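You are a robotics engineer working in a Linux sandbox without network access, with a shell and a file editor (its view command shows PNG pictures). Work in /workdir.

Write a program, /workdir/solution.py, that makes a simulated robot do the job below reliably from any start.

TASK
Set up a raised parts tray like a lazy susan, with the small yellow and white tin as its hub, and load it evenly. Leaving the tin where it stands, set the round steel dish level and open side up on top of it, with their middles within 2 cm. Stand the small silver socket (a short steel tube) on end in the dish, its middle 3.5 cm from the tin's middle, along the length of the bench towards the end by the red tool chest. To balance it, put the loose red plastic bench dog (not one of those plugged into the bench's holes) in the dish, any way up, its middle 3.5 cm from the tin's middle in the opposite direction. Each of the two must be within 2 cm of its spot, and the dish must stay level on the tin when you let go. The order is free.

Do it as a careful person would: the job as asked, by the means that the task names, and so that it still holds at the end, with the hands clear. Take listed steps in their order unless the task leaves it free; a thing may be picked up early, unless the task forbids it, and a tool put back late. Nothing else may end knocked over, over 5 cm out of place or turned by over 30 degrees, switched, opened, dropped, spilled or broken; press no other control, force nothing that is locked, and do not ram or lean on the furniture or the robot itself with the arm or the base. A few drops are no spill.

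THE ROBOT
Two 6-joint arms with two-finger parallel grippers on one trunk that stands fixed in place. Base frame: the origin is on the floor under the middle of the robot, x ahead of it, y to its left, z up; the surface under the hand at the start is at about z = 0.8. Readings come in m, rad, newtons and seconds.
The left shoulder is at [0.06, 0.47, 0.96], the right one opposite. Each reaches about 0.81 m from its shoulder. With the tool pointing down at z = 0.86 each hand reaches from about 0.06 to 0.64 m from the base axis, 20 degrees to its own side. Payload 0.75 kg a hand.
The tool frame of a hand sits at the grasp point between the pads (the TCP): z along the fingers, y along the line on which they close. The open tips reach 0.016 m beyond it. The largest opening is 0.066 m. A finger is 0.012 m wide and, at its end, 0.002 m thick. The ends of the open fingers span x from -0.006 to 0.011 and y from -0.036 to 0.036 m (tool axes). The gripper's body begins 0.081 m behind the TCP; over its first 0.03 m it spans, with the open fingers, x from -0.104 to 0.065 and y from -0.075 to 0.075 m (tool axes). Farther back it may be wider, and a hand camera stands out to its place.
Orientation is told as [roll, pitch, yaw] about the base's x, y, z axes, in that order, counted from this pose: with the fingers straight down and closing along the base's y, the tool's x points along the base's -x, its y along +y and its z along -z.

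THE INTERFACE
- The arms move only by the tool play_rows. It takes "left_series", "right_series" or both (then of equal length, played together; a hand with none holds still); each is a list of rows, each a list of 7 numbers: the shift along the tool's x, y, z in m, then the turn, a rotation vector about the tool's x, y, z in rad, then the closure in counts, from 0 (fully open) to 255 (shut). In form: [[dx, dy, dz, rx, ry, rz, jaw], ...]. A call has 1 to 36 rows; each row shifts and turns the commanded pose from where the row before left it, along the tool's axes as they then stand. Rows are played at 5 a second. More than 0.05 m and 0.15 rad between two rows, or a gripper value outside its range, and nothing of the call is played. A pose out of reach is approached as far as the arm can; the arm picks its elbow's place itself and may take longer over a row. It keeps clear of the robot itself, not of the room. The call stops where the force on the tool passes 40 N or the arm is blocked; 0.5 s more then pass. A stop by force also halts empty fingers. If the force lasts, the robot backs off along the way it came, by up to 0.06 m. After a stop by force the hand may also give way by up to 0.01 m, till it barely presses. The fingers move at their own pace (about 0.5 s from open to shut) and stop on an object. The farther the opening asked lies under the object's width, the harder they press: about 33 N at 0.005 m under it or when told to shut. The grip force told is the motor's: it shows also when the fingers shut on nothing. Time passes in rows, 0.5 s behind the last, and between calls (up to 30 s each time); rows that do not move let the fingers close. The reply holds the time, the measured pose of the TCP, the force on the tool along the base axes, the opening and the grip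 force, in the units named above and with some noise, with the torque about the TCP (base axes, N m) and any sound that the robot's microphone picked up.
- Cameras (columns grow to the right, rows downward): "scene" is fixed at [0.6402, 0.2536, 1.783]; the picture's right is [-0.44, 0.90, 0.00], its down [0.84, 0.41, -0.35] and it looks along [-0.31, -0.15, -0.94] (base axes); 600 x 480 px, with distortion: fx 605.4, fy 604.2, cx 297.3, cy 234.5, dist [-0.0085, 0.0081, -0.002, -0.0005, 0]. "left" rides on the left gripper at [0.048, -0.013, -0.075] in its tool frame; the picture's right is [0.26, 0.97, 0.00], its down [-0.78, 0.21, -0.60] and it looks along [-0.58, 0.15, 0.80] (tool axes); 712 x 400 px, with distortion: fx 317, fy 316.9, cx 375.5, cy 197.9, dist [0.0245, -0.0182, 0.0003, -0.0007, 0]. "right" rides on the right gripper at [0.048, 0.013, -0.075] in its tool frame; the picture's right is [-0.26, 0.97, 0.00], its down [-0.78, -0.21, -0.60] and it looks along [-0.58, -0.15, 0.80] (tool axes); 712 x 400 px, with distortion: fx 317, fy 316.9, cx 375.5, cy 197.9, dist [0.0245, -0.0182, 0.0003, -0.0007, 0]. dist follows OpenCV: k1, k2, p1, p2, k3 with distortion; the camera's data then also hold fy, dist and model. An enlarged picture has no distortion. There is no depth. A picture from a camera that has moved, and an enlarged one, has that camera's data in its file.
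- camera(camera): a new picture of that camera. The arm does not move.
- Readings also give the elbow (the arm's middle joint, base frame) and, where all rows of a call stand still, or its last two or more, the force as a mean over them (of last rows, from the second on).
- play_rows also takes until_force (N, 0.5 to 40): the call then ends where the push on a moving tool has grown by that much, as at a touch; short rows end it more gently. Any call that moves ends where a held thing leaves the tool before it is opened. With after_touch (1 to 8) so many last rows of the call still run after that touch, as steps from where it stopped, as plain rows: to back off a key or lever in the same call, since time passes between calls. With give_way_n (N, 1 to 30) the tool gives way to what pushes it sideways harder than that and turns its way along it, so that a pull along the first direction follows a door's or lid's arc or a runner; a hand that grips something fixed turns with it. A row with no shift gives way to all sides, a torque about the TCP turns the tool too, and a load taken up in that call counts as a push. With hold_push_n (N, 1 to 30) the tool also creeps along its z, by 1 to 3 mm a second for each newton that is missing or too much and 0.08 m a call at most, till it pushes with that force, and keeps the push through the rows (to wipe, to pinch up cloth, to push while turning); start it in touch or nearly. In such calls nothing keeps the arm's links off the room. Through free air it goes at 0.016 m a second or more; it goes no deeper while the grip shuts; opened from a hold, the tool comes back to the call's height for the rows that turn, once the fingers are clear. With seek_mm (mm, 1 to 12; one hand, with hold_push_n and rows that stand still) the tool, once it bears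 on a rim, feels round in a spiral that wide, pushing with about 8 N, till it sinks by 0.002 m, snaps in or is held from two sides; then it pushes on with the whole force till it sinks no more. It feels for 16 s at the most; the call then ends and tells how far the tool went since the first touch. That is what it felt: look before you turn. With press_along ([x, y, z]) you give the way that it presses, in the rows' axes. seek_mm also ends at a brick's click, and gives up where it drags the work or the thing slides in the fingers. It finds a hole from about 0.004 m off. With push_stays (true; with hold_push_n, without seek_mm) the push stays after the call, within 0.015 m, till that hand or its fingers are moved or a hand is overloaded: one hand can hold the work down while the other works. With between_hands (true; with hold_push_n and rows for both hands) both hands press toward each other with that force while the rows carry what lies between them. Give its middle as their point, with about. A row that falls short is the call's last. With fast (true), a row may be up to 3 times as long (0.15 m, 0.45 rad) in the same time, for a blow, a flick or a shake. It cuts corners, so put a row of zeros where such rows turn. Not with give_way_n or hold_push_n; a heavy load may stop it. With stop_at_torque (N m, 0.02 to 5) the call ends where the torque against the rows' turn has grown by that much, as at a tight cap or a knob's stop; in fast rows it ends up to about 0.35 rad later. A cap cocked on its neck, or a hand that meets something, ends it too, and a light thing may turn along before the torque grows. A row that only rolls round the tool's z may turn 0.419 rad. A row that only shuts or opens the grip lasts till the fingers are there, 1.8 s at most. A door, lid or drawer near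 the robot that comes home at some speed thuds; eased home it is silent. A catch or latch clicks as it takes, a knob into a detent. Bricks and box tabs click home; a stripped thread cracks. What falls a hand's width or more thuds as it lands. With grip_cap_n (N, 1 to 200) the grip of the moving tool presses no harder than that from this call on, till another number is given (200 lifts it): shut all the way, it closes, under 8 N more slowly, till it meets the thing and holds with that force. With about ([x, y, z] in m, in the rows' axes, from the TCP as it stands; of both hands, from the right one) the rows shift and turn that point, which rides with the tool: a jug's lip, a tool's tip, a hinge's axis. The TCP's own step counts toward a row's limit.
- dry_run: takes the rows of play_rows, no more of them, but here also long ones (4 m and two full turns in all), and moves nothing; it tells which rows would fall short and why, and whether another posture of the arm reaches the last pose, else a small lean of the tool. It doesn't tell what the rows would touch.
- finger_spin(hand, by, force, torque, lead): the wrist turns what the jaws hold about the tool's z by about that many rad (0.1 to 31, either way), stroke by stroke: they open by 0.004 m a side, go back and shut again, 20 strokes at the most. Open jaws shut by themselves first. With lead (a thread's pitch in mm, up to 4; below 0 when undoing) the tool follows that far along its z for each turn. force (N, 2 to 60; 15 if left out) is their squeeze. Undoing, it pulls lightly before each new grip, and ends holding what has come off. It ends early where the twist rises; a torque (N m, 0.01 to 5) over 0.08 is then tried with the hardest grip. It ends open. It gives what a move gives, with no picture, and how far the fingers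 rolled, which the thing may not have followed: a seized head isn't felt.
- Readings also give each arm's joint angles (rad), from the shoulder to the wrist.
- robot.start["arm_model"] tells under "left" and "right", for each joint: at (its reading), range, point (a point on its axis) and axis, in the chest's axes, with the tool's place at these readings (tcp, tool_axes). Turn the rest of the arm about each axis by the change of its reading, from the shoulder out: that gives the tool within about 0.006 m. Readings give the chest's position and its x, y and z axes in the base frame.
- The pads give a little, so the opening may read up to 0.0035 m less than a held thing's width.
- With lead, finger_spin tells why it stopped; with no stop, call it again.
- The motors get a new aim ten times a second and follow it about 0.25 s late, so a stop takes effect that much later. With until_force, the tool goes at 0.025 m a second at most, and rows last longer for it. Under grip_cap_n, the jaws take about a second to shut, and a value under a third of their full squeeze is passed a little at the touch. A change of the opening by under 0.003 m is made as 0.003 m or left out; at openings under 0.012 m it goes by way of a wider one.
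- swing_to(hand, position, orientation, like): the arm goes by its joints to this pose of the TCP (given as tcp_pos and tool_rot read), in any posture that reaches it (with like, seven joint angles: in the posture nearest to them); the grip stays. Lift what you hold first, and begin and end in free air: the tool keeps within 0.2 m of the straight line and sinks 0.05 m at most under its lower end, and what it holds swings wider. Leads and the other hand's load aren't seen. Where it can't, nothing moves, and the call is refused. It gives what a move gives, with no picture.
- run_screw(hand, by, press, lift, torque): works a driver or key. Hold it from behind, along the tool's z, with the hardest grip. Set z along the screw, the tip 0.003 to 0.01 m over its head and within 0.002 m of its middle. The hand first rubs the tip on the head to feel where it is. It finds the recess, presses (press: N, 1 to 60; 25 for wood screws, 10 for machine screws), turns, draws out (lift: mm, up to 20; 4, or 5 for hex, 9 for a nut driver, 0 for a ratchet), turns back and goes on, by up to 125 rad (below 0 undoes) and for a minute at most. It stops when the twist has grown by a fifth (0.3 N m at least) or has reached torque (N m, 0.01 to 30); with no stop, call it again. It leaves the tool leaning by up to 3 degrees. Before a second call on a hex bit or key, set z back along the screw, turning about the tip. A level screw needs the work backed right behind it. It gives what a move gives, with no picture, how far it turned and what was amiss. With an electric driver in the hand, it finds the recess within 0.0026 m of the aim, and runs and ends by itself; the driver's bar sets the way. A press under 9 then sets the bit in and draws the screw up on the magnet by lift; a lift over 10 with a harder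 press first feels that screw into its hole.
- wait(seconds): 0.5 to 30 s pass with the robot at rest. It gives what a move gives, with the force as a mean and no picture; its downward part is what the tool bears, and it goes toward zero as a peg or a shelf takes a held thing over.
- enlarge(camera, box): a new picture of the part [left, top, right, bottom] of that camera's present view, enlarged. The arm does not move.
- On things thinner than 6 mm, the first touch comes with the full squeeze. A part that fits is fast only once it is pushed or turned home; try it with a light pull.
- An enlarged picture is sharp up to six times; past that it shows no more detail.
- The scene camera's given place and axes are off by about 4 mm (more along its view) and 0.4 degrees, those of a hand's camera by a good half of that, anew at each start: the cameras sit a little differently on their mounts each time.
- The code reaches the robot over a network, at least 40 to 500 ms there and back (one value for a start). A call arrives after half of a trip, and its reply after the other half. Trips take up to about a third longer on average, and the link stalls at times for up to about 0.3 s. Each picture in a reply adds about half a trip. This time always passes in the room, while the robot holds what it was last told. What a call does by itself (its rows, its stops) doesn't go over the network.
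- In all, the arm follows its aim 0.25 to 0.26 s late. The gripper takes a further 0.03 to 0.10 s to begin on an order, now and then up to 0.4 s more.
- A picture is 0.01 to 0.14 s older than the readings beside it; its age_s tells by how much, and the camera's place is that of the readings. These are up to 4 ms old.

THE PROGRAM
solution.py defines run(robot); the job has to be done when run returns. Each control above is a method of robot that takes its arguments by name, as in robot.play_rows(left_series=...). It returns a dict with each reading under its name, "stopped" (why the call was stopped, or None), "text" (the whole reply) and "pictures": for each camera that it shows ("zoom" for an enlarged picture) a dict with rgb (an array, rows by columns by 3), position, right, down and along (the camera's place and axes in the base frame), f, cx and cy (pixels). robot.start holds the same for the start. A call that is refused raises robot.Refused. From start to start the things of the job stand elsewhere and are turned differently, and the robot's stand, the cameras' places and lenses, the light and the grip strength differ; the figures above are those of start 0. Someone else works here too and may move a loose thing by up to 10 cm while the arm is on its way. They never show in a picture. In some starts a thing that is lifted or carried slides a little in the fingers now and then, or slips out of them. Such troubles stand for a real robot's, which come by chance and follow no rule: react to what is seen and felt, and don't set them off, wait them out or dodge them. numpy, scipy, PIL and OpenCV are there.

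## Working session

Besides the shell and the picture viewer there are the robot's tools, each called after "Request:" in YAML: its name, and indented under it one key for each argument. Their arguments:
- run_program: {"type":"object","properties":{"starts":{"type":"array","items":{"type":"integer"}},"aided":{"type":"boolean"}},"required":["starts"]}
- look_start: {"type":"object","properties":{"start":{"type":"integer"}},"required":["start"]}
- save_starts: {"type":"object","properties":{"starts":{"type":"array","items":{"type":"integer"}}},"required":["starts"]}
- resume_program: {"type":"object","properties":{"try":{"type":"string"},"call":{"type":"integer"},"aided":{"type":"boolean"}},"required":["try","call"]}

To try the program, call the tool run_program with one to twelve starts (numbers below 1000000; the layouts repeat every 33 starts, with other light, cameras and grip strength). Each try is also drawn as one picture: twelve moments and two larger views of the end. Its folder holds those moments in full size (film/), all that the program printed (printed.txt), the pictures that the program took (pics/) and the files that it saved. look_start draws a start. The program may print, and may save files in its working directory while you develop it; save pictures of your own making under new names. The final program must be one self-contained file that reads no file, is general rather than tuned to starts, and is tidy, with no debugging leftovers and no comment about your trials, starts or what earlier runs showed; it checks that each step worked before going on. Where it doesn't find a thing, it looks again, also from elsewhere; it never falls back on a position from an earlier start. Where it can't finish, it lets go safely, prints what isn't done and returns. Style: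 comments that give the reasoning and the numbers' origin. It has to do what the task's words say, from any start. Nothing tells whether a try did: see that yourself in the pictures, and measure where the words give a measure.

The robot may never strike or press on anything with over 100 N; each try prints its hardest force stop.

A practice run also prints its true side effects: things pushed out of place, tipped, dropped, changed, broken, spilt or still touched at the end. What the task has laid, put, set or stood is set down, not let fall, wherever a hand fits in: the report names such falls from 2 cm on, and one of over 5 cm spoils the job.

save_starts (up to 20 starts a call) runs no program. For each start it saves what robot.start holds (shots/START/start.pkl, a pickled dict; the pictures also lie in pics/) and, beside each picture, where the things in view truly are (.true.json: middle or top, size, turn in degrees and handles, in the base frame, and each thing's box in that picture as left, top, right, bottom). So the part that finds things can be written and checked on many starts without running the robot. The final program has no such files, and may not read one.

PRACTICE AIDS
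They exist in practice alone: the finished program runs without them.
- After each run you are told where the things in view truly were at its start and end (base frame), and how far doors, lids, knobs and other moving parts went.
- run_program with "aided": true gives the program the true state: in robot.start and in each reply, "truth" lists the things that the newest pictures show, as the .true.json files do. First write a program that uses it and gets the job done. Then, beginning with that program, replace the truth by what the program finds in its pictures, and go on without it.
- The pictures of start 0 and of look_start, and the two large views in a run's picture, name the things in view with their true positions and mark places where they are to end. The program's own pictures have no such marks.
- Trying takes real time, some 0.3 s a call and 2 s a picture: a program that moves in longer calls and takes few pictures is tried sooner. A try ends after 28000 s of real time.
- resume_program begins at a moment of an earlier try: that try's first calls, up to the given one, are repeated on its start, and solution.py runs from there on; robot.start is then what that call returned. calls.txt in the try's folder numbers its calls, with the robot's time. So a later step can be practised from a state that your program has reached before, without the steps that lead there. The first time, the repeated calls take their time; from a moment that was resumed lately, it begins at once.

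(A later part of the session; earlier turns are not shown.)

```bash
cd /workdir && cat src/3_arm.py src/4_plan.py
```

```text
class Hand:
    """One arm: its geometry, its moves, and its camera.

    Its six angles are the azimuth, the upper arm's lean from the vertical, the elbow's bend,
    the forearm's roll, the wrist's pitch and the tool's spin. Angles are those that the
    motors read; poses are true ones, in the map's frame.
    """

    # The arm's errors are an offset of each joint and a shift of the map against the base.
    # How large they may be at first, and how much they may change from look to look:
    FIRST_DOUBT = np.array([20, 15, 15, 50, 30, 50, 10, 10, 4]) / 1000
    DRIFT = np.array([2, 2, 2, 5, 5, 5, 0.5, 0.5, 0.5]) / 1000

    def __init__(self, robot, side, grain):
        self.robot, self.side, self.grain = robot, side, grain
        points = np.array(robot.start["arm_model"][side]["point"]) + robot.start["chest position"]
        self.shoulder = points[1]
        self.upper, self.fore = np.linalg.norm(points[[3, 5]] - points[[1, 3]], axis=1)
        self.errors, self.doubt = np.zeros(9), np.diag(self.FIRST_DOUBT ** 2)
        self.located = False             # whether the last look was matched to the map
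        self.sag = np.zeros(6)           # what the joints trail beyond the usual, as under a load
        self.jaw = 0
        self.held = None                 # the thing in the fingers, in the tool's frame
        self.failures = []               # grasps that did not work out
        self.take(robot.start)
        self.aim = self.forward(self.joints)         # the commanded pose

        # The camera sits some 2 mm off its given place; the fingertips in its picture tell how.
        view = View(robot.start["pictures"][side])
        view.pose = self.forward(self.joints).relative(view.pose)
        tips = [fingertip_outline(self.opening, finger) for finger in (1, -1)]
        shift, fit = search(lambda shifts, fineness: np.mean(
            [view.support(tip + shifts[:, None], 4 ** (1 - fineness))[0] for tip in tips], 0), np.full(3, 0.003), 12, 600)
        self.mount = view.pose.shifted(-shift * (fit > 0.45))

    def take(self, reply):
        axes = Rotation.from_euler("xyz", reply[self.side + "_tool_rot"]).as_matrix() @ FINGERS_DOWN
        self.joints = self.inverse([Pose(np.array(reply[self.side + "_tcp_pos"], float), axes)])[0]
        self.motors = reply[self.side + "_joint angles"]
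        self.opening = reply[self.side + "_width"]
        self.squeeze = reply[self.side + "_finger_force"]

    def forward(self, angles):
        """The tool's pose for a flawless arm."""
        upper, fore = Rotation.from_euler("ZY", [angles[:2], [angles[0], angles[1] + angles[2]]]).as_matrix()
        axes = fore @ Rotation.from_euler("ZYZ", angles[3:]).as_matrix()
        return Pose(self.shoulder + self.upper * upper[:, 2] + self.fore * fore[:, 2] + WRIST * axes[:, 2], axes)

    def inverse(self, poses, shift=0):
        """A flawless arm's angles for each pose; its elbow is straight for those out of reach."""
        places, axes = stacked(poses)
        wrist = places - shift - WRIST * axes[:, :, 2] - self.shoulder
        azimuth = np.arctan2(wrist[:, 1], wrist[:, 0])
        bend = np.arccos(np.clip((np.sum(wrist ** 2, 1) - self.upper ** 2 - self.fore ** 2)
                                 / (2 * self.upper * self.fore), -1, 1))
        lean = (np.arctan2(apart(wrist, 0), wrist[:, 2])
                - np.arctan2(self.fore * np.sin(bend), self.upper + self.fore * np.cos(bend)))
        forearm = Rotation.from_euler("ZY", np.stack([azimuth, lean + bend], -1))
        return np.column_stack([azimuth, lean, bend, (forearm.inv() * Rotation.from_matrix(axes)).as_euler("ZYZ")])

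    def pose_with(self, errors):
        return self.forward(self.joints + errors[:6]).shifted(errors[6:])

    @property
    def pose(self):
        return self.pose_with(self.errors)

    def angles(self, poses):
        return self.inverse(poses, self.errors[6:]) - self.errors[:6]

    def strain(self, poses):
        """For each pose: 0 in an easy posture, rising to 1 at the edge of what the arm can do.

        The edges are the joints' ranges; a straight wrist, near which the arm sticks; and an elbow
        bent by under 0.45 rad, where its friction alone reads as the 40 N that stop a move.
        """
        _, lean, bend, roll, pitch, spin = self.angles(poses).T
        return np.max([0 * lean, (lean - 1.2) / 0.2, (0.9 - bend) / 0.45, (bend - 2.5) / 0.3, (np.abs(roll) - 0.9) / 0.8,
                       (0.6 - pitch) / 0.35, (pitch - 1.9) / 0.25, (np.abs(spin) - 2.2) / 0.7], 0)

    def play(self, rows):
        """Play rows; a stop by force, a blocked arm or a lost load ends the step."""
        for first in range(0, len(rows), 36):
            reply = self.robot.play_rows(**{self.side + "_series": rows[first:first + 36]})
            self.take(reply)
            if reply["stopped"]:
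                self.aim = self.forward(self.joints)
                raise Setback(f"the {self.side} arm was stopped: {reply['stopped']}")

    def swing(self, goal):
        """Go to a pose in free air. Unlike rows, this sets the commanded pose outright."""
        self.aim, self.sag = self.forward(self.angles([goal])[0]), np.zeros(6)
        self.take(self.robot.swing_to(
            hand=self.side, position=self.aim.place.tolist(), like=list(self.motors),
            orientation=Rotation.from_matrix(self.aim.axes @ FINGERS_DOWN).as_euler("xyz").tolist()))

    def dead_band(self, angles):
        """The middle and half width of the range of command minus reading in which each joint stays put.

        Measured by moving each joint to and fro; the shoulder's weight and friction grow with the reach.
        """
        reach = self.upper * np.sin(angles[1]) + self.fore * np.sin(angles[1] + angles[2])
        return (np.array([0, 6 - 65 * reach, -8, 0, 0, 0]) / 1000 + self.sag,
                np.array([2.5, 4 + 37 * reach, 10, 4, 6, 3]) / 1000)

    def rows_to(self, angles, seconds=0.0):
        """Rows that take the command to these angles, each within the limits of 0.05 m and 0.15 rad."""
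        goal = self.forward(angles)
        shift, twist = self.aim.to_local(goal.place), turn_vector(self.aim.axes.T @ goal.axes)
        count = int(max(5 * seconds, np.linalg.norm(shift) / 0.048, np.linalg.norm(twist) / 0.145)) + 1
        self.aim = goal
        return [[*(shift @ turn(twist * k / count) / count).tolist(), *(twist / count).tolist(), self.jaw]
                for k in range(count)]

    def follow(self, poses, speed, learn=0.6):
        """Go through poses at about this speed, with each joint's command ahead by its dead band."""
        now, rows = self.joints, []
        lead = self.inverse([self.aim])[0] - now
        for angles in self.angles(poses):
            middle, half = self.dead_band(angles)
            way = np.sign(angles - now) * (np.abs(angles - now) > 0.002)      # the encoders' step is 1.5 mrad
            lead = np.where(way, middle + way * half, np.clip(lead, middle - half, middle + half))
            rows = rows or self.rows_to(now + lead)          # take up the slack first, so that all joints start together
            before, now = now, np.where(way, angles, now)
            rows += self.rows_to(now + lead, np.linalg.norm(self.forward(now).place - self.forward(before).place) / speed)
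        self.play(rows)
        self.sag = np.clip(self.sag + learn * np.abs(way) * (now - self.joints), -0.03, 0.03)

    def move(self, goal, speed):
        """A short straight move, made good until it is within 2.5 mm; each move scatters by about 1 mm."""
        for _ in range(3):
            self.follow([goal], speed)
            if np.linalg.norm(self.pose.place - goal.place) < 0.0025:
                return

    def set_openings(self, *openings):
        """Put the fingers at these openings, one a row; the opening is linear in the counts.

        First the command goes to the middle of each dead band. At the band's edge a joint creeps
        on by half a millimetre a second, and a hand that presses down would drop as it opens.
        """
        self.sag = np.zeros(6)
        rows = self.rows_to(self.joints + self.dead_band(self.joints)[0])
        for opening in openings:
            self.jaw = int(np.clip(np.rint(255 * (1 - opening / WIDEST)), 0, 255))
            rows.append([0, 0, 0, 0, 0, 0, self.jaw])
        self.play(rows)

    def grip(self, width):
        """Close in 4 mm steps, so that the first finger to touch slides the thing over and does not tip it.

        The last 13 mm go in one step: small steps there leave a thin wall in a weak grip.
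        """
        self.set_openings(*np.arange(self.opening - 0.004, max(width - 0.002, 0.013), -0.004), 0)

    def let_go(self):
        self.held = None
        self.set_openings(*self.opening + np.linspace(PLAY / 4, PLAY, 4))

    @property
    def grips(self):
        """Whether the fingers squeeze something; the thinnest thing, the dish's wall, reads 2 mm."""
        return self.jaw == 255 and self.opening > 0.001

    def look(self):
        """A picture; where its wood matches the map, it also corrects the arm's pose."""
        view = View(self.robot.camera(camera=self.side)["pictures"][self.side])
        view.pose = self.mount
        for finger in (1, -1):
            for hull in finger_hulls(self.opening, finger):
                view.hide(hull)
        view.pose = self.pose.carry(self.mount)
        # The pose is known to a degree or so once the arm was located, and to 6 degrees before.
        camera = self.grain.locate(view, (0.02, 0.004)) if self.located else None
        for spin in (0, -0.06, 0.06, -0.12, 0.12):
            if camera is None:
                guess = self.pose.carry(Pose(np.zeros(3), turn(spin * UP))).carry(self.mount)
                camera = self.grain.locate(view.seen_from(guess), (0.06, 0.02))
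        self.located = camera is not None
        if self.located:
            view.pose = camera
            self.correct(camera.carry(self.mount.inverse()))
        return view

    def correct(self, true):
        """Share a measured pose out among the arm's errors (a step of a Kalman filter)."""
        def misses(errors):
            pose = self.pose_with(errors)
            return np.r_[pose.place - true.place, WRIST * turn_vector(pose.axes @ true.axes.T)]

        self.doubt = self.doubt + np.diag(self.DRIFT ** 2)
        for _ in range(3):
            slopes = approx_fprime(self.errors, misses, 1e-6)
            gain = self.doubt @ slopes.T @ np.linalg.inv(slopes @ self.doubt @ slopes.T + 1e-8 * np.eye(6))
            self.errors = self.errors - gain @ misses(self.errors)
        self.doubt -= gain @ slopes @ self.doubt
YAWS = np.arange(24) * np.pi / 12
HOVER = 0.09                         # an approach begins this far back from the grasp
# A carried thing stays low, but so far over all else that it may slide in the fingers and still pass.
CLEARANCE = {"dish": 0.045, "socket": 0.025, "dog": 0.025}
PLATFORM_FRONT, PLATFORM_TOP = 0.22, 0.85       # the slab that carries the arms


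@dataclass
class Grasp:
    tool: Pose
    width: float                     # of the thing between the fingers

    @property
    def opening(self):
        return min(WIDEST, self.width + PLAY)


def grasps(thing):
    """Ways to pinch a thing, at all turns that suit its shape and at several tilts.

    They are deep, so that a thing which slides a little is still held; but the pinch
    stays 10 mm, and so the tips 5 mm, over the surface below.
    """
    if thing.name == "dish":
        # Across the wall and along its slope.
        wall = np.array([0, FLOOR_RADIUS + SHEET / 2 + 0.01 * np.tan(WALL_SLOPE), FLOOR_HEIGHT + 0.01 - DISH_HEIGHT / 2])
        pinches = [thing.carry(Pose(turn(yaw * UP) @ (wall * [1, side, 1]), attitude(yaw, tilt, -side * WALL_SLOPE)))
                   for yaw in YAWS for side in (1, -1) for tilt in np.radians([-15, 0, 15, 30])]
        return [Grasp(pinch.carry(Pose(-PINCH)), SHEET) for pinch in pinches]
    if thing.name == "dog":
        middle, lines = thing.to_world(HEAD_MIDDLE), zip(thing.axes.T[:2], HEAD[:2])
    else:
        across = turn(np.outer(YAWS[:12], UP))[:, 0] if thing.lean < 0.5 else [np.cross(UP, thing.axes[:, 2])]
        middle, lines = thing.place, [(line, 2 * SOCKET_RADIUS) for line in across]
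    beyond = PINCH - UP * min(0.008, middle[2] - thing.foot - 0.01)
    return [Grasp(Pose(middle, attitude(np.arctan2(line[1], line[0]) + half, tilt)).carry(Pose(-beyond)), width)
            for line, width in lines if abs(line[2]) < 0.25
            for half in (-np.pi / 2, np.pi / 2) for tilt in np.radians([-45, -30, -15, 0, 10, 20, 28, 36, 45, 52])]


def ways_up(name):
    """The thing's own directions that may point up once it is set down."""
    if name == "dish":
        return [UP]
    if name == "socket":
        return [UP, -UP]
    return [turn(half * UP) @ turn(rest).T @ UP for rest in RESTS["dog"] for half in (0, np.pi)]


def set_downs(held, spot, yaws):
    """Tool poses that stand a held thing on a spot, a point on the surface below its middle."""
    tools = []
    for up in {tuple(np.round(up, 6) + 0) for up in ways_up(held.name)}:
        now = FINGERS_DOWN @ held.axes @ up
        if now[2] > np.cos(np.radians(55)):
            level = turn(unit(np.cross(now, UP)) * np.arccos(min(1.0, now[2]))) @ FINGERS_DOWN
            thing = Pose(np.zeros(3), level).carry(held)
            offset = thing.place * [1, 1, 0] + thing.foot * UP
            tools += [Pose(spot - yawed @ offset, yawed @ level) for yawed in turn(np.outer(yaws, UP))]
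    return tools


def gaps(points, things):
    """From each point to the nearest of the bench, the robot's platform and these things."""
    platform = np.maximum(points[..., 0] - PLATFORM_FRONT, points[..., 2] - PLATFORM_TOP)
    return np.min([points[..., 2] - BENCH, platform] + [thing.distance(points) for thing in things], 0)


def pose_costs(hand, tools, opening, things):
    """How awkward it is to work at each pose; infinite if out of reach or without room.

    The costs are in rough units of risk: 1 for the edge of the arm's reach, for a tilt of
    40 degrees, or for a part of the hand that all but touches something.
    """
    strain = np.max([hand.strain([change(tool) for tool in tools]) for change in (
        lambda tool: tool, lambda tool: tool.shifted(0.03 * UP), lambda tool: tool.backed(HOVER))], 0)
    costs = np.full(len(tools), np.inf)
    able = np.flatnonzero(strain < 1)
    if len(able):
        places, axes = stacked([tools[i] for i in able])
        points = hand_points(opening)
        room = np.min([gaps(placed(points - back * UP, places, axes), things) for back in (0, 0.015, 0.04)], 0)
        # The hand's body needs 8 mm more than the fingers do, and keeps 45 mm over the bench
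        # where it can: the tools that lie about there are lower than that.
        room[:, -len(BODY):] -= 0.008
        low = ramp(placed(BODY, places, axes)[..., 2].min(1), BENCH + 0.045, BENCH + 0.015)
        tight = np.sum(ramp(room[:, points[:, 2] <= 0], 0.016, 0.002) ** 2, 1) / 12      # the tips are meant to be near
        tilt = np.arccos(np.clip(-axes[:, 2, 2], -1, 1))
        costs[able] = np.where(room.min(1) > 0.001, strain[able] ** 2 + (tilt / 0.7) ** 2 + tight + low, np.inf)
    return costs


def route(hand, start, end, held, opening, things):
    """Poses from start to end that rise no more than needed to clear things.

    Seen from above, the wrist goes straight, which keeps it within reach. The tool's slant
    changes evenly and apart from its yaw, so that a carried thing stays upright.
    """
    ends = []
    for pose, angles in zip((start, end), hand.angles([start, end])):
        _, _, z, w = Rotation.from_matrix(pose.axes @ FINGERS_DOWN).as_quat()
        yaw, near = 2 * np.arctan2(z, w), angles[0] - angles[5]
        yaw = near + (yaw - near + np.pi) % (2 * np.pi) - np.pi          # the way round that the spin allows
        ends.append(np.r_[pose.backed(WRIST).place, yaw, turn_vector(turn(-yaw * UP) @ pose.axes @ FINGERS_DOWN)])
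    change = np.abs(ends[1] - ends[0])
    count = int(max(np.linalg.norm(change[:3]) / 0.02, change[3:].sum() / 0.12)) + 2
    way = [Pose(x[:3], turn(x[3] * UP) @ turn(x[4:]) @ FINGERS_DOWN).backed(-WRIST) for x in np.linspace(*ends, count)]

    # The fingers keep 15 mm from everything, and the hand's body 25 mm.
    points = hand_points(opening)
    margins = np.where(np.arange(len(points)) < len(points) - len(BODY), 0.015, 0.025)
    if held:
        margins = np.r_[margins, np.full(len(skin(held.name)), CLEARANCE[held.name] - 0.001)]
        points = np.vstack([points, held.to_world(skin(held.name))])
    lifts = np.arange(0, 0.2, 0.01)
    cloud = placed(points, *stacked(way))
    blocked = np.array([(gaps(cloud + lift * UP, things) < margins).any(1) for lift in lifts])
    need = np.max(blocked * (lifts[:, None] + 0.01), 0)
    # Rise a step early and sink a step late, and by no more than 3 cm a step.
    steps = np.abs(np.arange(count) - np.arange(count)[:, None])
    need = np.max(need - 0.03 * np.maximum(steps - 1, 0), 1)
    return [pose.shifted(lift * UP) for pose, lift in zip(way, need)] + [end]


def skin(name):
    """Points all over a thing, no more than 15 mm or so apart."""
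    parts = [np.reshape(part, (2, -1, 3)) for part in PARTS[name]]
    return np.vstack([np.linspace(*part, 4).reshape(-1, 3) for part in parts])


def best_set_down(hand, start, held, opening, spot, things, limit=np.inf):
    """The cheapest tool pose that stands a held thing on a spot, and its cost; (None, inf) if none is under limit."""
    tools = set_downs(held, spot, YAWS)
    if tools:
        turning = np.abs(hand.angles(tools) - hand.angles([start]))[:, 3:].sum(1)
        costs = pose_costs(hand, tools, opening, things) + 0.05 * turning
        for i in np.argsort(costs)[:3]:
            above = tools[i].shifted(CLEARANCE[held.name] * UP)
            if costs[i] < limit and hand.strain(route(hand, start, above, held, opening - PLAY, things)).max() < 1.1:
                return tools[i], costs[i]
    return None, np.inf


def grasp_costs(hand, thing, things):
    """A hand's feasible grasps on a thing, as (cost, grasp), cheapest first."""
    options = grasps(thing)
    costs = np.zeros(len(options))
    for opening in {grasp.opening for grasp in options}:
        alike = [i for i, grasp in enumerate(options) if grasp.opening == opening]
        costs[alike] = pose_costs(hand, [options[i].tool for i in alike], opening, things + [thing]) + 10 * opening
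    costs += 0.05 * np.abs(hand.angles([grasp.tool for grasp in options]) - hand.joints)[:, 3:].sum(1)
    for failure in hand.failures:        # what did not work is tried differently the next time
        if np.linalg.norm(failure.tool.place - thing.place) < 0.08:
            costs += [0.5 * ramp(failure.tool.angle_to(grasp.tool), 0.8, 0) for grasp in options]
    return [(costs[i], options[i]) for i in np.argsort(costs) if costs[i] < np.inf]


@dataclass
class Plan:
    hand: Hand
    thing: Thing
    grasp: Grasp
    spot: np.ndarray
    cost: float


def best_plan(hands, thing, spot, things):
    """The cheapest way for one of these hands to take a thing to a spot, or None."""
    best = None
    for hand in hands:
        for cost, grasp in grasp_costs(hand, thing, things)[:40]:
            limit = (best.cost if best else np.inf) - cost
            if limit > 0:
                tool, more = best_set_down(hand, grasp.tool.shifted(0.02 * UP), grasp.tool.relative(thing),
                                           grasp.opening, spot, things, limit)
                if tool:
                    best = Plan(hand, thing, grasp, spot, cost + more)
    return best
```

```bash
cd /workdir && cat src/5_job.py
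```

```text
# The robot stands at the bench's long edge, and the red tool chest is at the end on its left.
TO_CHEST = np.array([0.0, 1.0, 0.0])
OFFSETS = {"dish": 0 * TO_CHEST, "socket": SPOT_RADIUS * TO_CHEST, "dog": -SPOT_RADIUS * TO_CHEST}
LOADS = ("socket", "dog")
HIGH = BENCH + 0.17                  # a TCP at this height passes over the loaded dish on the tin
ROUNDS = 20                          # the job takes 4 to 7 when nothing goes wrong


class Survey:
    """Where the four things are, and the ways to find that out."""

    def __init__(self, robot):
        self.robot = robot
        self.overview = View(robot.start["pictures"]["scene"])
        self.grain = GrainMap()
        self.hands = [Hand(robot, side, self.grain) for side in ("left", "right")]
        self.things = {}                 # each thing as last seen
        self.close_ups = {}              # the picture in which it was last found
        self.random = np.random.default_rng(0)

    def others(self, name):
        return [thing for thing in self.things.values() if thing.name != name]

    def travel(self, hand, goal, speed=0.2):
        things = self.others(hand.held.name if hand.held else None)
        hand.follow(route(hand, hand.pose, goal, hand.held, hand.opening, things), speed)

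    def park(self, hand):
        """Fold an arm back over the platform, out of the scene camera's view and the other arm's way."""
        inward = -np.sign(hand.shoulder[1])
        rest = Pose(hand.shoulder + [0, 0.25 * inward, 0.09], attitude(inward * np.pi / 2))
        if apart(hand.pose.place, rest.place) > 0.04:
            if self.things or hand.pose.place[2] < HIGH:
                self.travel(hand, rest)
            hand.swing(rest)

    def enlarge(self, centre, factor):
        size = np.array([self.overview.width, self.overview.height])
        box = np.rint(size / factor)
        corner = np.clip(np.rint(centre - box / 2), 0, size - box)
        return View(self.robot.enlarge(camera="scene", box=[int(v) for v in (*corner, *corner + box)])["pictures"]["zoom"])

    def close_up(self, name, place):
        return self.enlarge(self.overview.project(place), 3.5 if name == "dish" else 6)

    def tiles(self):
        """Threefold enlargements of the bench within reach; they also go into the grain map."""
        size = np.array([self.overview.width, self.overview.height])
        views = []
        for i, j in np.ndindex(3, 3):
            pixels = (np.array(list(np.ndindex(5, 5))) / 4 + (i, j)) * size / 3
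            x, y, _ = self.overview.on_level(pixels, BENCH).T
            if np.any((x > 0.28) & (x < 0.7) & (np.abs(y) < 0.65)):
                views.append(self.enlarge(pixels.mean(0), 2.9))
                self.grain.add(views[-1])
        return views

    def peer(self, place):
        """A hand's picture of a place from 0.2 m to one side, low enough to see under the raised dish.

        The view is mostly along the bench, where there is wood to match; chance varies it from time to time.
        """
        tools = [Pose(turn(yaw * UP) @ [-0.2, 0, HIGH] + place * [1, 1, 0], attitude(yaw)) for yaw in YAWS]
        costs = np.array([hand.strain(tools) for hand in self.hands]) ** 2 + 0.5 * np.abs(np.cos(YAWS))
        side, index = np.unravel_index(np.argmin(costs + 0.15 * self.random.random(costs.shape)), costs.shape)
        hand = self.hands[side]
        hand.set_openings(WIDEST)
        self.travel(hand, tools[index])
        view = hand.look()
        self.park(hand)
        if hand.located:
            self.grain.add(view)
        return view

    def support_under(self, name, view, near):
        """The height of the surface that a thing seen towards near stands on."""
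        below = self.things.get({"dish": "tin", "tin": None}.get(name, "dish"))
        if below:
            height = below.top if name == "dish" else below.foot + FLOOR_HEIGHT
            if apart(view.on_level(view.project(near), height + 0.02), below.place) < FLOOR_RADIUS:
                return height
        return BENCH

    def candidates(self, name, tiles, side_views):
        """Places where a thing may be, each with a picture of it, in stages of growing effort."""
        def closely(places):
            return ((place, self.close_up(name, place)) for place in places)

        dish = self.things.get("dish")
        if name in self.things:
            yield closely([self.things[name].place])
        yield closely(sightings(name, tiles(), 5))
        if name == "socket" and dish:
            yield closely(sockets_in(dish, self.close_ups["dish"], 3))
        yield ((place, view) for view in side_views() for place in sightings(name, [view], 2))

    def find(self, name, tiles, side_views):
        best = None
        for stage in self.candidates(name, tiles, side_views):
            for place, view in stage:
                thing = fit_resting(name, [view], place, self.support_under(name, view, place), 0.005)
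                if not best or thing.certainty > best.certainty:
                    best, self.close_ups[name] = thing, view
                if best.certainty > 1:
                    return best
        return best if best and best.certainty > 0 else None

    def check_tin(self):
        """Measure the tin under the dish, from the side; where it can't be made out, the last measure stands."""
        view = self.peer(self.things["dish"].place)
        guesses = [self.things["tin"], Thing.resting("tin", self.things["dish"].place, BENCH)]
        tin = max((refine(guess, [view], (0.01, 0.01, 0), rate=rate_tin_foot) for guess in guesses), key=lambda tin: tin.fit)
        if tin.fit > 0.5:
            self.things["tin"] = tin

    def survey(self):
        """Find all four things afresh; one that is nowhere to be seen is forgotten."""
        tiles = functools.cache(self.tiles)
        side_views = functools.cache(lambda: [self.peer(np.array([0.45, y, BENCH])) for y in (-0.5, -0.17, 0.17, 0.5)])
        for name in ("dish", "tin") + LOADS:
            if name == "tin" and "dish" in self.things and self.things["dish"].foot > BENCH + 0.03:
                continue                 # it is under the dish
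            thing = self.find(name, tiles, side_views)
            self.things.pop(name, None)
            if thing:
                self.things[name] = thing


class Job(Survey):
    tin_checked = False                  # whether the tin was measured since the dish came onto it

    def spot(self, name):
        """Where a thing belongs: the point of the tin's top or the dish's floor under its middle."""
        tin = self.things["tin"]
        return tin.place + OFFSETS[name] + UP * (TIN_HEIGHT / 2 + (name != "dish") * FLOOR_HEIGHT)

    def is_done(self, name):
        """Whether a thing is at its spot, with 6 mm of the tolerance kept for the error of measuring it."""
        if name not in self.things or "tin" not in self.things:
            return False
        thing, spot = self.things[name], self.spot(name)
        return (apart(thing.place, spot) < TOLERANCE - 0.006 and abs(thing.foot - spot[2]) < 0.01
                and (name == "dog" or thing.lean < 0.1))

    def left_to_do(self):
        return [name for name in ("dish",) + LOADS if not self.is_done(name)]

    # Choosing the next move

    def raised_dish(self):
        return Thing.resting("dish", self.spot("dish"), self.spot("dish")[2])

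    def free_spots(self, name, room, cost):
        """Spots on bare wood with this much room all round a thing, by rising cost and 7 cm apart."""
        radius = DISH_RADIUS if name == "dish" else 0.035
        spots = level_grid(np.arange(0.3, 0.53, 0.02), np.arange(-0.56, 0.57, 0.02), BENCH).reshape(-1, 3)
        keep = self.grain.is_wood(spots[:, None] + np.vstack([ring(r, 0) for r in np.linspace(0, radius, 4)])).mean(1) > 0.97
        for thing in self.others(name) + [self.raised_dish()] * (name != "dish" and "tin" in self.things):
            keep &= apart(spots, thing.place) > radius + room + apart(thing.points, thing.place).max()
        chosen = []
        for spot in spots[keep][np.argsort(cost(spots[keep]))]:
            if all(apart(spot, other) > 0.07 for other in chosen):
                chosen.append(spot)
        return chosen

    def plan_for(self, name):
        """The next move that brings a thing towards its spot: straight there, or to a better place on the bench."""
        thing, spot = self.things[name], self.spot(name)
        later = self.others(name)
        hidden = False
        if name != "dish" and not self.is_done("dish"):
            dish = self.raised_dish()
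            later = [dish if other.name == "dish" else other for other in later]
            hidden = apart(self.overview.on_level(self.overview.project(thing.place), dish.top), dish.place) < DISH_RADIUS + 0.03
        best = None if hidden else best_plan(self.hands, thing, spot, later)
        # Handling a thing once more counts as 1, and no way through the bench comes under 2.5 in all.
        least = best.cost if best else np.inf
        if least > 2.5:
            middle = np.mean([hand.shoulder for hand in self.hands], 0)
            for halt in self.free_spots(name, 0.04, lambda spots: apart(spots, middle) + np.abs(spots[:, 1]))[:6]:
                first = best_plan(self.hands, thing, halt, self.others(name))
                second = first and best_plan(self.hands, Thing.resting(name, halt, BENCH), spot, later)
                if second and first.cost + second.cost + 1 < least:
                    best, least = first, first.cost + second.cost + 1
        return best

    def next_plan(self):
        """The dish first, but before it any load that has to change places on the bench."""
        to_do = self.left_to_do()
        for name in ("tin", "dish"):
            if name not in self.things:
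                raise Setback(f"the {name} is not to be seen")
        for name in LOADS:
            plan = name in to_do and name in self.things and self.plan_for(name)
            if plan and ("dish" not in to_do or plan.spot[2] == BENCH):
                return plan
        plan = "dish" in to_do and self.plan_for("dish")
        if not plan:
            raise Setback(f"no hand can get at the {' or the '.join(to_do)}")
        return plan

    # Handling

    def confirm(self, thing, view):
        """Fit a resting thing to a new picture; it must still be where it was, and about as plain to see."""
        twist = (0, 0, 0.08 if thing.name == "dog" or thing.lean > 0.5 else 0)
        seen = refine(thing, [view], (0.003, 0.003, 0), twist)
        if seen.fit < 0.65 * thing.fit or apart(seen.place, thing.place) > 0.01:
            raise Setback(f"the {thing.name} is not where it was")
        self.things[thing.name] = seen
        return seen

    def pick(self, plan):
        hand, name = plan.hand, plan.thing.name
        hand.failures.append(plan.grasp)             # until it has worked
        hand.set_openings(WIDEST)
        self.travel(hand, plan.grasp.tool.backed(HOVER))
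        view = hand.look()
        if not hand.located:
            raise Setback(f"the {hand.side} hand's picture does not match the bench")

        # Seen from two sides, the way the thing rests is certain; and the arm's errors are now known.
        thing = fit_resting(name, [self.close_ups[name], view], plan.thing.place, plan.thing.foot, 0.003)
        thing = self.confirm(replace(thing, fit=max(thing.fit, 0.8 * plan.thing.fit)), view)
        hand.failures.pop()
        plan = best_plan([hand], thing, plan.spot, self.others(name)) or replace(plan, cost=np.inf)
        hand.failures.append(plan.grasp)
        if plan.cost == np.inf:
            raise Setback(f"the {hand.side} hand cannot take the {name}")

        grip = thing.relative(plan.grasp.tool)
        hand.set_openings(plan.grasp.opening)
        self.travel(hand, plan.grasp.tool.backed(0.06), 0.1)
        for distance in (0.03, 0):
            thing = self.confirm(thing, hand.look())
            hand.move(thing.carry(grip).backed(distance), 0.05)
        thing = self.confirm(thing, hand.look())
        if np.linalg.norm(hand.pose.place - thing.carry(grip).place) > 0.003:
            hand.move(thing.carry(grip), 0.03)

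        hand.grip(plan.grasp.width)
        if not hand.grips or abs(hand.opening - plan.grasp.width) > 0.006:
            raise Setback(f"the fingers have not closed on the {name}")
        # The fingers have slid it along their closing line, to the middle.
        held = hand.pose.relative(thing)
        hand.held = held.shifted(held.carry(grip).to_world(PINCH) * [0, -1, 0])
        hand.failures.pop()
        hand.follow([hand.pose.shifted(0.02 * UP)], 0.05)
        self.check_hold(hand)

    def check_hold(self, hand):
        """See that the thing is still held, and whether it has slid down or turned between the fingers.

        The dark socket does not show well enough in the fingers for that; lowering it by touch allows for a slide.
        """
        name = hand.held.name
        if not hand.grips:
            raise Setback(f"the {name} has slipped out")
        views = [hand.look()]
        if name == "socket":
            return
        thing, pinch = hand.pose.carry(hand.held), hand.pose.carry(Pose(PINCH))
        if name == "dish":
            views.append(self.close_up(name, thing.place))
        still = refine(thing, views, (0.0008, 0.0008, 0.0008), (0.01, 0.01, 0.01), pinch, 6)
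        down = unit(pinch.axes[:, 1] * pinch.axes[2, 1] - UP)         # along the pads
        droop = 0.08 if name == "dish" else 0.02
        slid = max((refine(thing.shifted(slide * down), views, (0.003, 0.001, 0.004), (droop, 0.1, 0.02), pinch, 12)
                    for slide in (0, 0.012)), key=lambda thing: thing.fit)
        hand.held = hand.pose.relative(slid if slid.fit > still.fit + 0.04 else still)

    def set_down(self, hand, spot):
        name = hand.held.name
        tool, _ = best_set_down(hand, hand.pose, hand.held, min(WIDEST, hand.opening + PLAY), spot, self.others(name))
        if not tool:
            raise Setback(f"the {hand.side} hand cannot set the {name} down")

        # Halt at full height short of the spot, where a thing that has slid cannot strike the tin or the dish.
        way = route(hand, hand.pose, tool.shifted(CLEARANCE[name] * UP), hand.held, hand.opening, self.others(name))
        halt = max([0] + [i for i, pose in enumerate(way) if apart(pose.to_world(hand.held.place), spot) > 0.13])
        hand.follow(way[:halt + 1], 0.12)
        self.check_hold(hand)
        tool = min(set_downs(hand.held, spot, YAWS), key=tool.angle_to)
        self.travel(hand, tool.shifted(CLEARANCE[name] * UP), 0.1)
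        self.check_hold(hand)
        tool = min(set_downs(hand.held, spot, YAWS), key=tool.angle_to)
        hand.move(tool.shifted(0.018 * UP), 0.04)
        hand.look()
        tool = min(set_downs(hand.held, spot, YAWS), key=tool.angle_to)

        # In free air the hand keeps within 3 mm of its aim; 4.5 mm behind it, the thing rests with a few newtons.
        for height in np.arange(0.014, -0.016, -0.003):
            hand.follow([tool.shifted(height * UP)], 0.02, learn=0)
            if hand.pose.place[2] > tool.place[2] + height + 0.0045:
                break
        else:
            raise Setback(f"the {name} finds nothing to rest on")
        self.things[name] = hand.pose.carry(hand.held).set_on(spot[2])
        self.withdraw(hand)

    def withdraw(self, hand):
        """Let go of whatever rests between the fingers, and draw them back along their length."""
        if hand.grips:
            hand.let_go()
        if hand.pose.place[2] < HIGH:
            hand.follow([hand.pose.backed(distance) for distance in (0.01, 0.03, 0.06)], 0.06)

    def clear_hands(self):
        """Put a thing that is still held on the nearest free wood, and park both arms."""
        for hand in self.hands:
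            if hand.held and hand.grips:
                name, place = hand.held.name, hand.pose.to_world(hand.held.place)
                spots = [spot for spot in self.free_spots(name, 0.02, lambda spots: apart(spots, place))[:8]
                         if best_set_down(hand, hand.pose, hand.held, hand.opening + PLAY, spot, self.others(name))[0]]
                self.set_down(hand, spots[0] if spots else self.things[name].place * [1, 1, 0] + BENCH * UP)
            hand.held = None
            if hand.pose.place[2] < BENCH + 0.13 or hand.grips:
                self.withdraw(hand)
            self.park(hand)

    def run(self):
        for _ in range(ROUNDS):
            try:
                self.clear_hands()
                self.survey()
                if self.is_done("dish") and not self.tin_checked:
                    self.check_tin()
                    self.tin_checked = True
                if not self.left_to_do():
                    print("The dish is on the tin, with the socket and the dog at their spots.")
                    return
                plan = self.next_plan()
                self.tin_checked = plan.thing.name != "dish" and self.is_done("dish")
                self.pick(plan)
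                self.set_down(plan.hand, plan.spot)
            except (Setback, self.robot.Refused) as setback:
                print(f"Setback: {setback}.")
        print(f"Not done: the {' and the '.join(self.left_to_do())}.")


def run(robot):
    Job(robot).run()
```

```bash
cd /workdir && cat dev/harness.py dev/show.py dev/build.py dev/brief.sh dev/crop.py dev/t_plan.py
```

```text
"""Runs dev/sol.py with recording: trace.txt (text), log.pkl (pictures, fits, truth)."""
import sys, os, time, pickle, traceback, shutil, importlib.util
import numpy as np, cv2
shutil.copy('/workdir/dev/sol.py','sol_used.txt')
spec=importlib.util.spec_from_file_location('sol','/workdir/dev/sol.py'); sol=importlib.util.module_from_spec(spec); sys.modules['sol']=sol; spec.loader.exec_module(sol)
from sol import *
np.set_printoptions(precision=1,suppress=True,linewidth=200)
N=dict(dish='steel parts dish',tin='small wax polish tin',socket='thirteen millimetre socket',dog='bench dog')
LOG=[]; OUT=open('trace.txt','w'); S=dict(truth={},t=0,pic=0,calls=0,depth=0)
def say(*a): print(f"[{S['t']:5.1f} c{S['calls']} p{S['pic']}]",*a,file=OUT,flush=True)
def mm(v): return np.round(np.asarray(v)*1e3,1)
HANDS=[]
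class Rec:
    def __init__(s,robot): s.r=robot; s.start=robot.start; s.Refused=robot.Refused; s.note(robot.start)
    def note(s,r):
        S['t']=r.get('time',S['t'])
        for t in r.get('truth',[]):
            o=S['truth'].get(t['name']); held=[h.held.name for h in HANDS if h.held]
            if o and t['name'] in N.values() and t['name'] not in [N[n] for n in held] and (np.linalg.norm(np.array(t['centre'])-o['centre'])>0.004 or abs(t['tilt']-o['tilt'])>6):
                say('MOVED',t['name'],o['centre'],'->',t['centre'],'tilt',t['tilt'],'since pic',o['at'])
            S['truth'][t['name']]=dict(t,at=S['pic'])
    def __getattr__(s,name):
        def call(**kw):
            r=getattr(s.r,name)(**kw); S['calls']+=1
            if r.get('pictures'):
                S['pic']+=1; k,p=next(iter(r['pictures'].items()))
                s.note(r); LOG.append(dict(kind='pic',n=S['pic'],cam=kw.get('camera'),zoom=k=='zoom',pic=dict(p,rgb=cv2.imencode('.png',np.asarray(p['rgb']))[1]),truth=dict(S['truth']),t=S['t']))
            else: s.note(r)
            if r.get('stopped'): say('STOPPED',r['stopped'])
            for line in r['text'].split('\n'):
                if 'sound' in line or 'heard' in line: say('SOUND',line)
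            return r
        return call
def truth(name):
    t=S['truth'].get(N[name]); return t
def tdesc(th):
    t=truth(th.name)
    o=f"{th.name} fit {th.fit:.2f} at {mm(th.place)} foot {mm(th.foot)} lean {np.degrees(th.lean):.1f}"
    if t: o+=f" | true{'' if t['at']==S['pic'] else '(old)'} d {mm(th.place-t['centre'])} foot {t['foot_top_z'][0]*1e3:.0f} tilt {t['tilt']}"
    return o
def wrap(obj,name,after,before=None):
    f=getattr(obj,name)
    def g(*a,**k):
        b=before(*a,**k) if before else None
        r=f(*a,**k); after(r,b,*a,**k); return r
    setattr(obj,name,g)
wrap(Hand,'__init__',lambda r,b,h,*a:HANDS.append(h))
def rec_fit(th,tag,views): LOG.append(dict(kind='fit',n=S['pic'],tag=tag,name=th.name,place=th.place,axes=th.axes,fit=th.fit,cam=(views[-1].pose.place,views[-1].pose.axes)))
def enter(*a,**k): S['depth']+=1
def a_rest(r,b,name,views,*a,**k): S['depth']-=1; say('  rest',tdesc(r)); rec_fit(r,'rest',views)
def a_ref(r,b,thing,views,*a,**k):
    if not S['depth']: say('  fit',tdesc(r),'moved',mm(r.place-thing.place),f'{np.degrees(r.angle_to(thing)):.1f}'); rec_fit(r,'fit',views)
wrap(sol,'fit_resting',a_rest,enter); wrap(sol,'refine',a_ref)
def a_look(r,b,h,*a,**k):
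    say(f' look {h.side} located {h.located} pose {mm(h.pose.place)} jump {mm(h.pose.place-b.place)} {np.degrees(h.pose.angle_to(b)):.1f}deg errors {mm(h.errors)}')
    LOG.append(dict(kind='look',n=S['pic'],side=h.side,located=h.located,pose=(h.pose.place,h.pose.axes),mount=(h.mount.place,h.mount.axes),opening=h.opening,joints=h.joints,errors=h.errors,held=h.held and (h.held.name,h.held.place,h.held.axes)))
wrap(Hand,'look',a_look,lambda h,*a,**k:h.pose)
def a_follow(r,b,h,poses,*a,**k):
    say(f' follow {h.side} n {len(poses)} to {mm(poses[-1].place)} err {mm(h.pose.place-poses[-1].place)} {np.degrees(h.pose.angle_to(poses[-1])):.1f}deg q {np.round(h.joints,2).tolist()} sag {mm(h.sag).round().astype(int).tolist()}')
    LOG.append(dict(kind='move',side=h.side,before=b,goal=h.angles(poses),joints=h.joints,aim=h.inverse([h.aim])[0],sag=h.sag,held=h.held and h.held.name))
wrap(Hand,'follow',a_follow,lambda h,*a,**k:(h.joints,h.inverse([h.aim])[0]))
wrap(Hand,'set_openings',lambda r,b,h,*o,**k:say(f' jaw {h.side} {o[-1]*1e3:.0f} -> {h.opening*1e3:.1f} force {h.squeeze} shift {mm(h.pose.place-b.place)}'),lambda h,*a,**k:h.pose)
def a_hold(r,b,job,h,*a,**k):
    if not h.held: return
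    t=truth(h.held.name); o=''
    if t and 'off' in S:
        loc=h.pose.to_local(np.array(t['centre'])+S['off']); o=f"true {mm(loc)} err {mm(h.held.place-loc)} tilt {t['tilt']} foot {t['foot_top_z'][0]}"
    say(f'  HELD {h.held.name} {mm(h.held.place)} lean {np.degrees(h.pose.carry(h.held).lean):.0f} width {h.opening*1e3:.1f} |',o)
def a_survey(r,b,job):
    if 'off' not in S and truth('tin') and 'tin' in job.things: S['off']=(job.things['tin'].place-truth('tin')['centre'])*[1,1,0]
    say('SURVEYED',' '.join(f"{t.name} {t.fit:.2f}"+(f" {mm(t.place-truth(t.name)['centre']-S['off'])}" if truth(t.name) and 'off' in S else f" at {mm(t.place)}") for t in job.things.values()))
wrap(Job,'survey',a_survey)
wrap(Job,'check_tin',lambda r,b,job:say('TIN moved',mm(job.things['tin'].place-b.place),f"fit {job.things['tin'].fit:.2f}",'err',mm(job.things['tin'].place-truth('tin')['centre']-S['off']) if 'off' in S else ''),lambda job:job.things['tin'])
wrap(Job,'withdraw',lambda *a:None,lambda job,h:h.held and say('RELEASE',h.held.name,f"foot over support {mm(h.pose.carry(h.held).foot-job.things[h.held.name].foot)}"))
wrap(Job,'check_hold',a_hold)
def a_plan(p,b,job):
    if p: say(f'PLAN {p.thing.name} {p.hand.side} cost {p.cost:.2f} spot {mm(p.spot)} tilt {np.degrees(np.arccos(-p.grasp.tool.axes[2,2])):.0f} width {p.grasp.width}')
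wrap(Job,'next_plan',a_plan)
for n in ('pick','set_down','peer'): wrap(Job,n,lambda *a,**k:None,lambda *a,n=n,**k:say(n.upper()))
def both(*a): say('PRINT',*a); print(*a)
sol.print=both
def run(robot):
    t=time.time(); c=time.process_time()
    try:
        if os.path.exists('/workdir/dev/scenario.py'):
            g=dict(globals()); exec(open('/workdir/dev/scenario.py').read(),g); g['scenario'](Rec(robot))
        else: sol.run(Rec(robot))
    except Exception: say(traceback.format_exc()); print(traceback.format_exc()[-600:])
    finally:
        pickle.dump(LOG,open('log.pkl','wb')); print(f"sim {S['t']:.0f}s real {time.time()-t:.0f}s cpu {time.process_time()-c:.0f}s pics {S['pic']}")
"""show.py RUN n,n,a-b [cols] [width]: the logged pictures with the fits drawn in."""
import sys; sys.path.insert(0,'/workdir/dev')
from sol import *
import pickle,glob
from sheet import sheet
def load(run):
    d=run if run.startswith('runs') else sorted(glob.glob(f'/workdir/runs/{run}*'))[-1]
    return pickle.load(open(d+'/log.pkl','rb'))
def picture(e): return dict(e['pic'],rgb=cv2.imdecode(e['pic']['rgb'],1))
def draw(im,v,th,col=(0,255,0)):
    if th.name=='dish': L=[ring(DISH_RADIUS,DISH_HEIGHT/2-.0005,90),ring(FLOOR_RADIUS,FLOOR_HEIGHT-DISH_HEIGHT/2,90)]
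    elif th.name=='tin': L=[ring(TIN_RADIUS,TIN_HEIGHT/2,60),ring(STICKER_RADIUS,STICKER_HEIGHT-TIN_HEIGHT/2)]
    elif th.name=='socket': L=[ring(SOCKET_RADIUS,h*SOCKET_HEIGHT/2) for h in(1,-1)]
    else: L=[]
    P=[v.project(th.to_world(l)) for l in L] or [cv2.convexHull(v.project(th.to_world(p)).astype(np.float32)) for p in PARTS['dog']]
    for p in P: cv2.polylines(im,[np.clip(p*16,-1e6,1e6).astype(np.int32)],True,col,1,16,4)
def numbers(a): return [n for part in a.split(',') for n in (range(int(part.split('-')[0]),int(part.split('-')[-1])+1))]
def view_of(L,n):
    e=[e for e in L if e['kind']=='pic' and e['n']==n][0]; v=View(picture(e))
    k=[k for k in L if k['kind']=='look' and k['n']==n]
    if k:
        k=k[0]; v.pose=Pose(*k['mount'])
        for f in(1,-1):
            for part in finger_hulls(k['opening'],f): v.hide(part)
        v.pose=Pose(*k['pose']).carry(Pose(*k['mount']))
    return v,e,k
if __name__=='__main__':
    L=load(sys.argv[1]); ims=[];lab=[]
    for n in numbers(sys.argv[2]):
        e=[e for e in L if e['kind']=='pic' and e['n']==n]
        if not e: continue
        v=View(picture(e[0])); im=np.uint8(255*(v.rgb/255)**.75); t=str(n)
        for f in [f for f in L if f['kind']=='fit' and f['n']==n][-3:]:
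            draw(im,v.seen_from(Pose(*f['cam'])),Thing(f['place'],f['axes'],f['name'])); t+=f" {f['name']} {f['fit']:.2f}"
        ims.append(im); lab.append(t)
    sheet(ims,'/workdir/view/a.png',int(sys.argv[3]) if len(sys.argv)>3 else 3,int(sys.argv[4]) if len(sys.argv)>4 else 500,lab)
import glob,sys
src='\n\n'.join(open(f).read().rstrip('\n')+'\n' for f in sorted(glob.glob('/workdir/src/[0-9]_*.py')))
open('/workdir/dev/sol.py','w').write(src)
if len(sys.argv)>1:
    open('/workdir/solution.py','w').write(src if sys.argv[1]=='final' else "import sys; sys.path.insert(0,'/workdir/dev')\nfrom harness import run\n")
#!/bin/bash
for d in /workdir/runs/$1*; do echo "== $d"; grep -E 'SURVEYED|PLAN|HELD|TIN|RELEASE|PRINT|STOP|SOUND|MOVED|Error|located False' $d/trace.txt | sed 's/ pose .*//' | cut -c1-190; done
"""crop.py RUN:n ... : crops about the tool point of hand pictures, with fits (green first, magenta later) and truth (cyan middle)."""
import sys; sys.path.insert(0,'/workdir/dev')
from show import *
ims=[];lab=[];cache={}
for a in sys.argv[1:]:
    run,ns=a.split(':'); L=cache.setdefault(run,load(run))
    for n in numbers(ns):
        v,e,k=view_of(L,n)
        if not k: continue
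        c=v.project(Pose(*k['pose']).to_world([0,0,0.008])); Z=3; R=70
        M=np.array([[Z,0,-(c[0]-R)*Z],[0,Z,-(c[1]-R)*Z]])
        im=cv2.warpAffine(np.uint8(255*(v.rgb/255)**.7),M,(2*R*Z,2*R*Z),flags=cv2.INTER_CUBIC)
        z=copy.copy(v); pr=v.project; z.project=lambda p:(pr(p)-(c-R))*Z
        cl=cv2.warpAffine(v.clear,M,im.shape[1::-1]); im[cv2.Canny(np.uint8(cl*255),50,100)>0]=(255,255,0)
        t=f'{run[-2:]}:{n}'
        for f,col in zip([f for f in L if f['kind']=='fit' and f['n']==n][-2:],((0,255,0),(255,0,255))):
            draw(im,z,Thing(f['place'],f['axes'],f['name']),col); t+=f" {f['fit']:.2f}"
        ims.append(im); lab.append(t)
sheet(ims,'/workdir/view/a.png',4,400,lab)
import sys; sys.path.insert(0,'/workdir/dev')
from sol import *
import pickle,json,time
np.set_printoptions(precision=2,suppress=True,linewidth=160)
N=dict(dish='steel parts dish',tin='small wax polish tin',socket='thirteen millimetre socket',dog='bench dog')
class Fake:
    def __init__(s,start): s.start=start
def desc(h,t): return f't{np.degrees(np.arccos(min(1,-t.axes[2,2]))):2.0f} s{h.strain([t])[0]:.1f}'
def setup(i):
    s=pickle.load(open(f'shots/{i}/start.pkl','rb')); T={}
    for c in('left','right','scene'): T.update({t['name']:t for t in json.load(open(f'shots/{i}/pics/000_{c}.true.json'))['things']})
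    job=Job(Fake(s)); job.things={k:Thing.resting(k,T[n]['centre'],BENCH,yaw=np.radians(T[n]['yaw'])) for k,n in N.items() if n in T}
    job.grain.known[int((.28-.15)/.0005):int((.535-.15)/.0005)]=True
    for h in job.hands:
        inward=-np.sign(h.shoulder[1]); h.joints=h.angles([Pose(h.shoulder+[0,.25*inward,.09],attitude(inward*np.pi/2))])[0]
    return job
def play(job):
    o='';t0=time.time()
    for _ in range(7):
        if not job.left_to_do(): break
        try: p=job.next_plan()
        except Setback as e: o+=f' | {e}'; break
        k=p.thing.name; held=p.grasp.tool.relative(p.thing)
        tool,_=best_set_down(p.hand,p.grasp.tool.shifted(.02*UP),held,p.grasp.opening,p.spot,job.others(k))
        o+=f' | {k} {p.hand.side[0]} {p.cost:.1f} {desc(p.hand,p.grasp.tool)}>{desc(p.hand,tool)}'+(f' HALT {p.spot[:2]}' if p.spot[2]==BENCH else '')
        job.things[k]=tool.carry(held)
    return o+f' {time.time()-t0:.0f}s'
if __name__=='__main__':
    for i in map(int,sys.argv[1:]): print(f'{i:2d}',play(setup(i)),flush=True)
```

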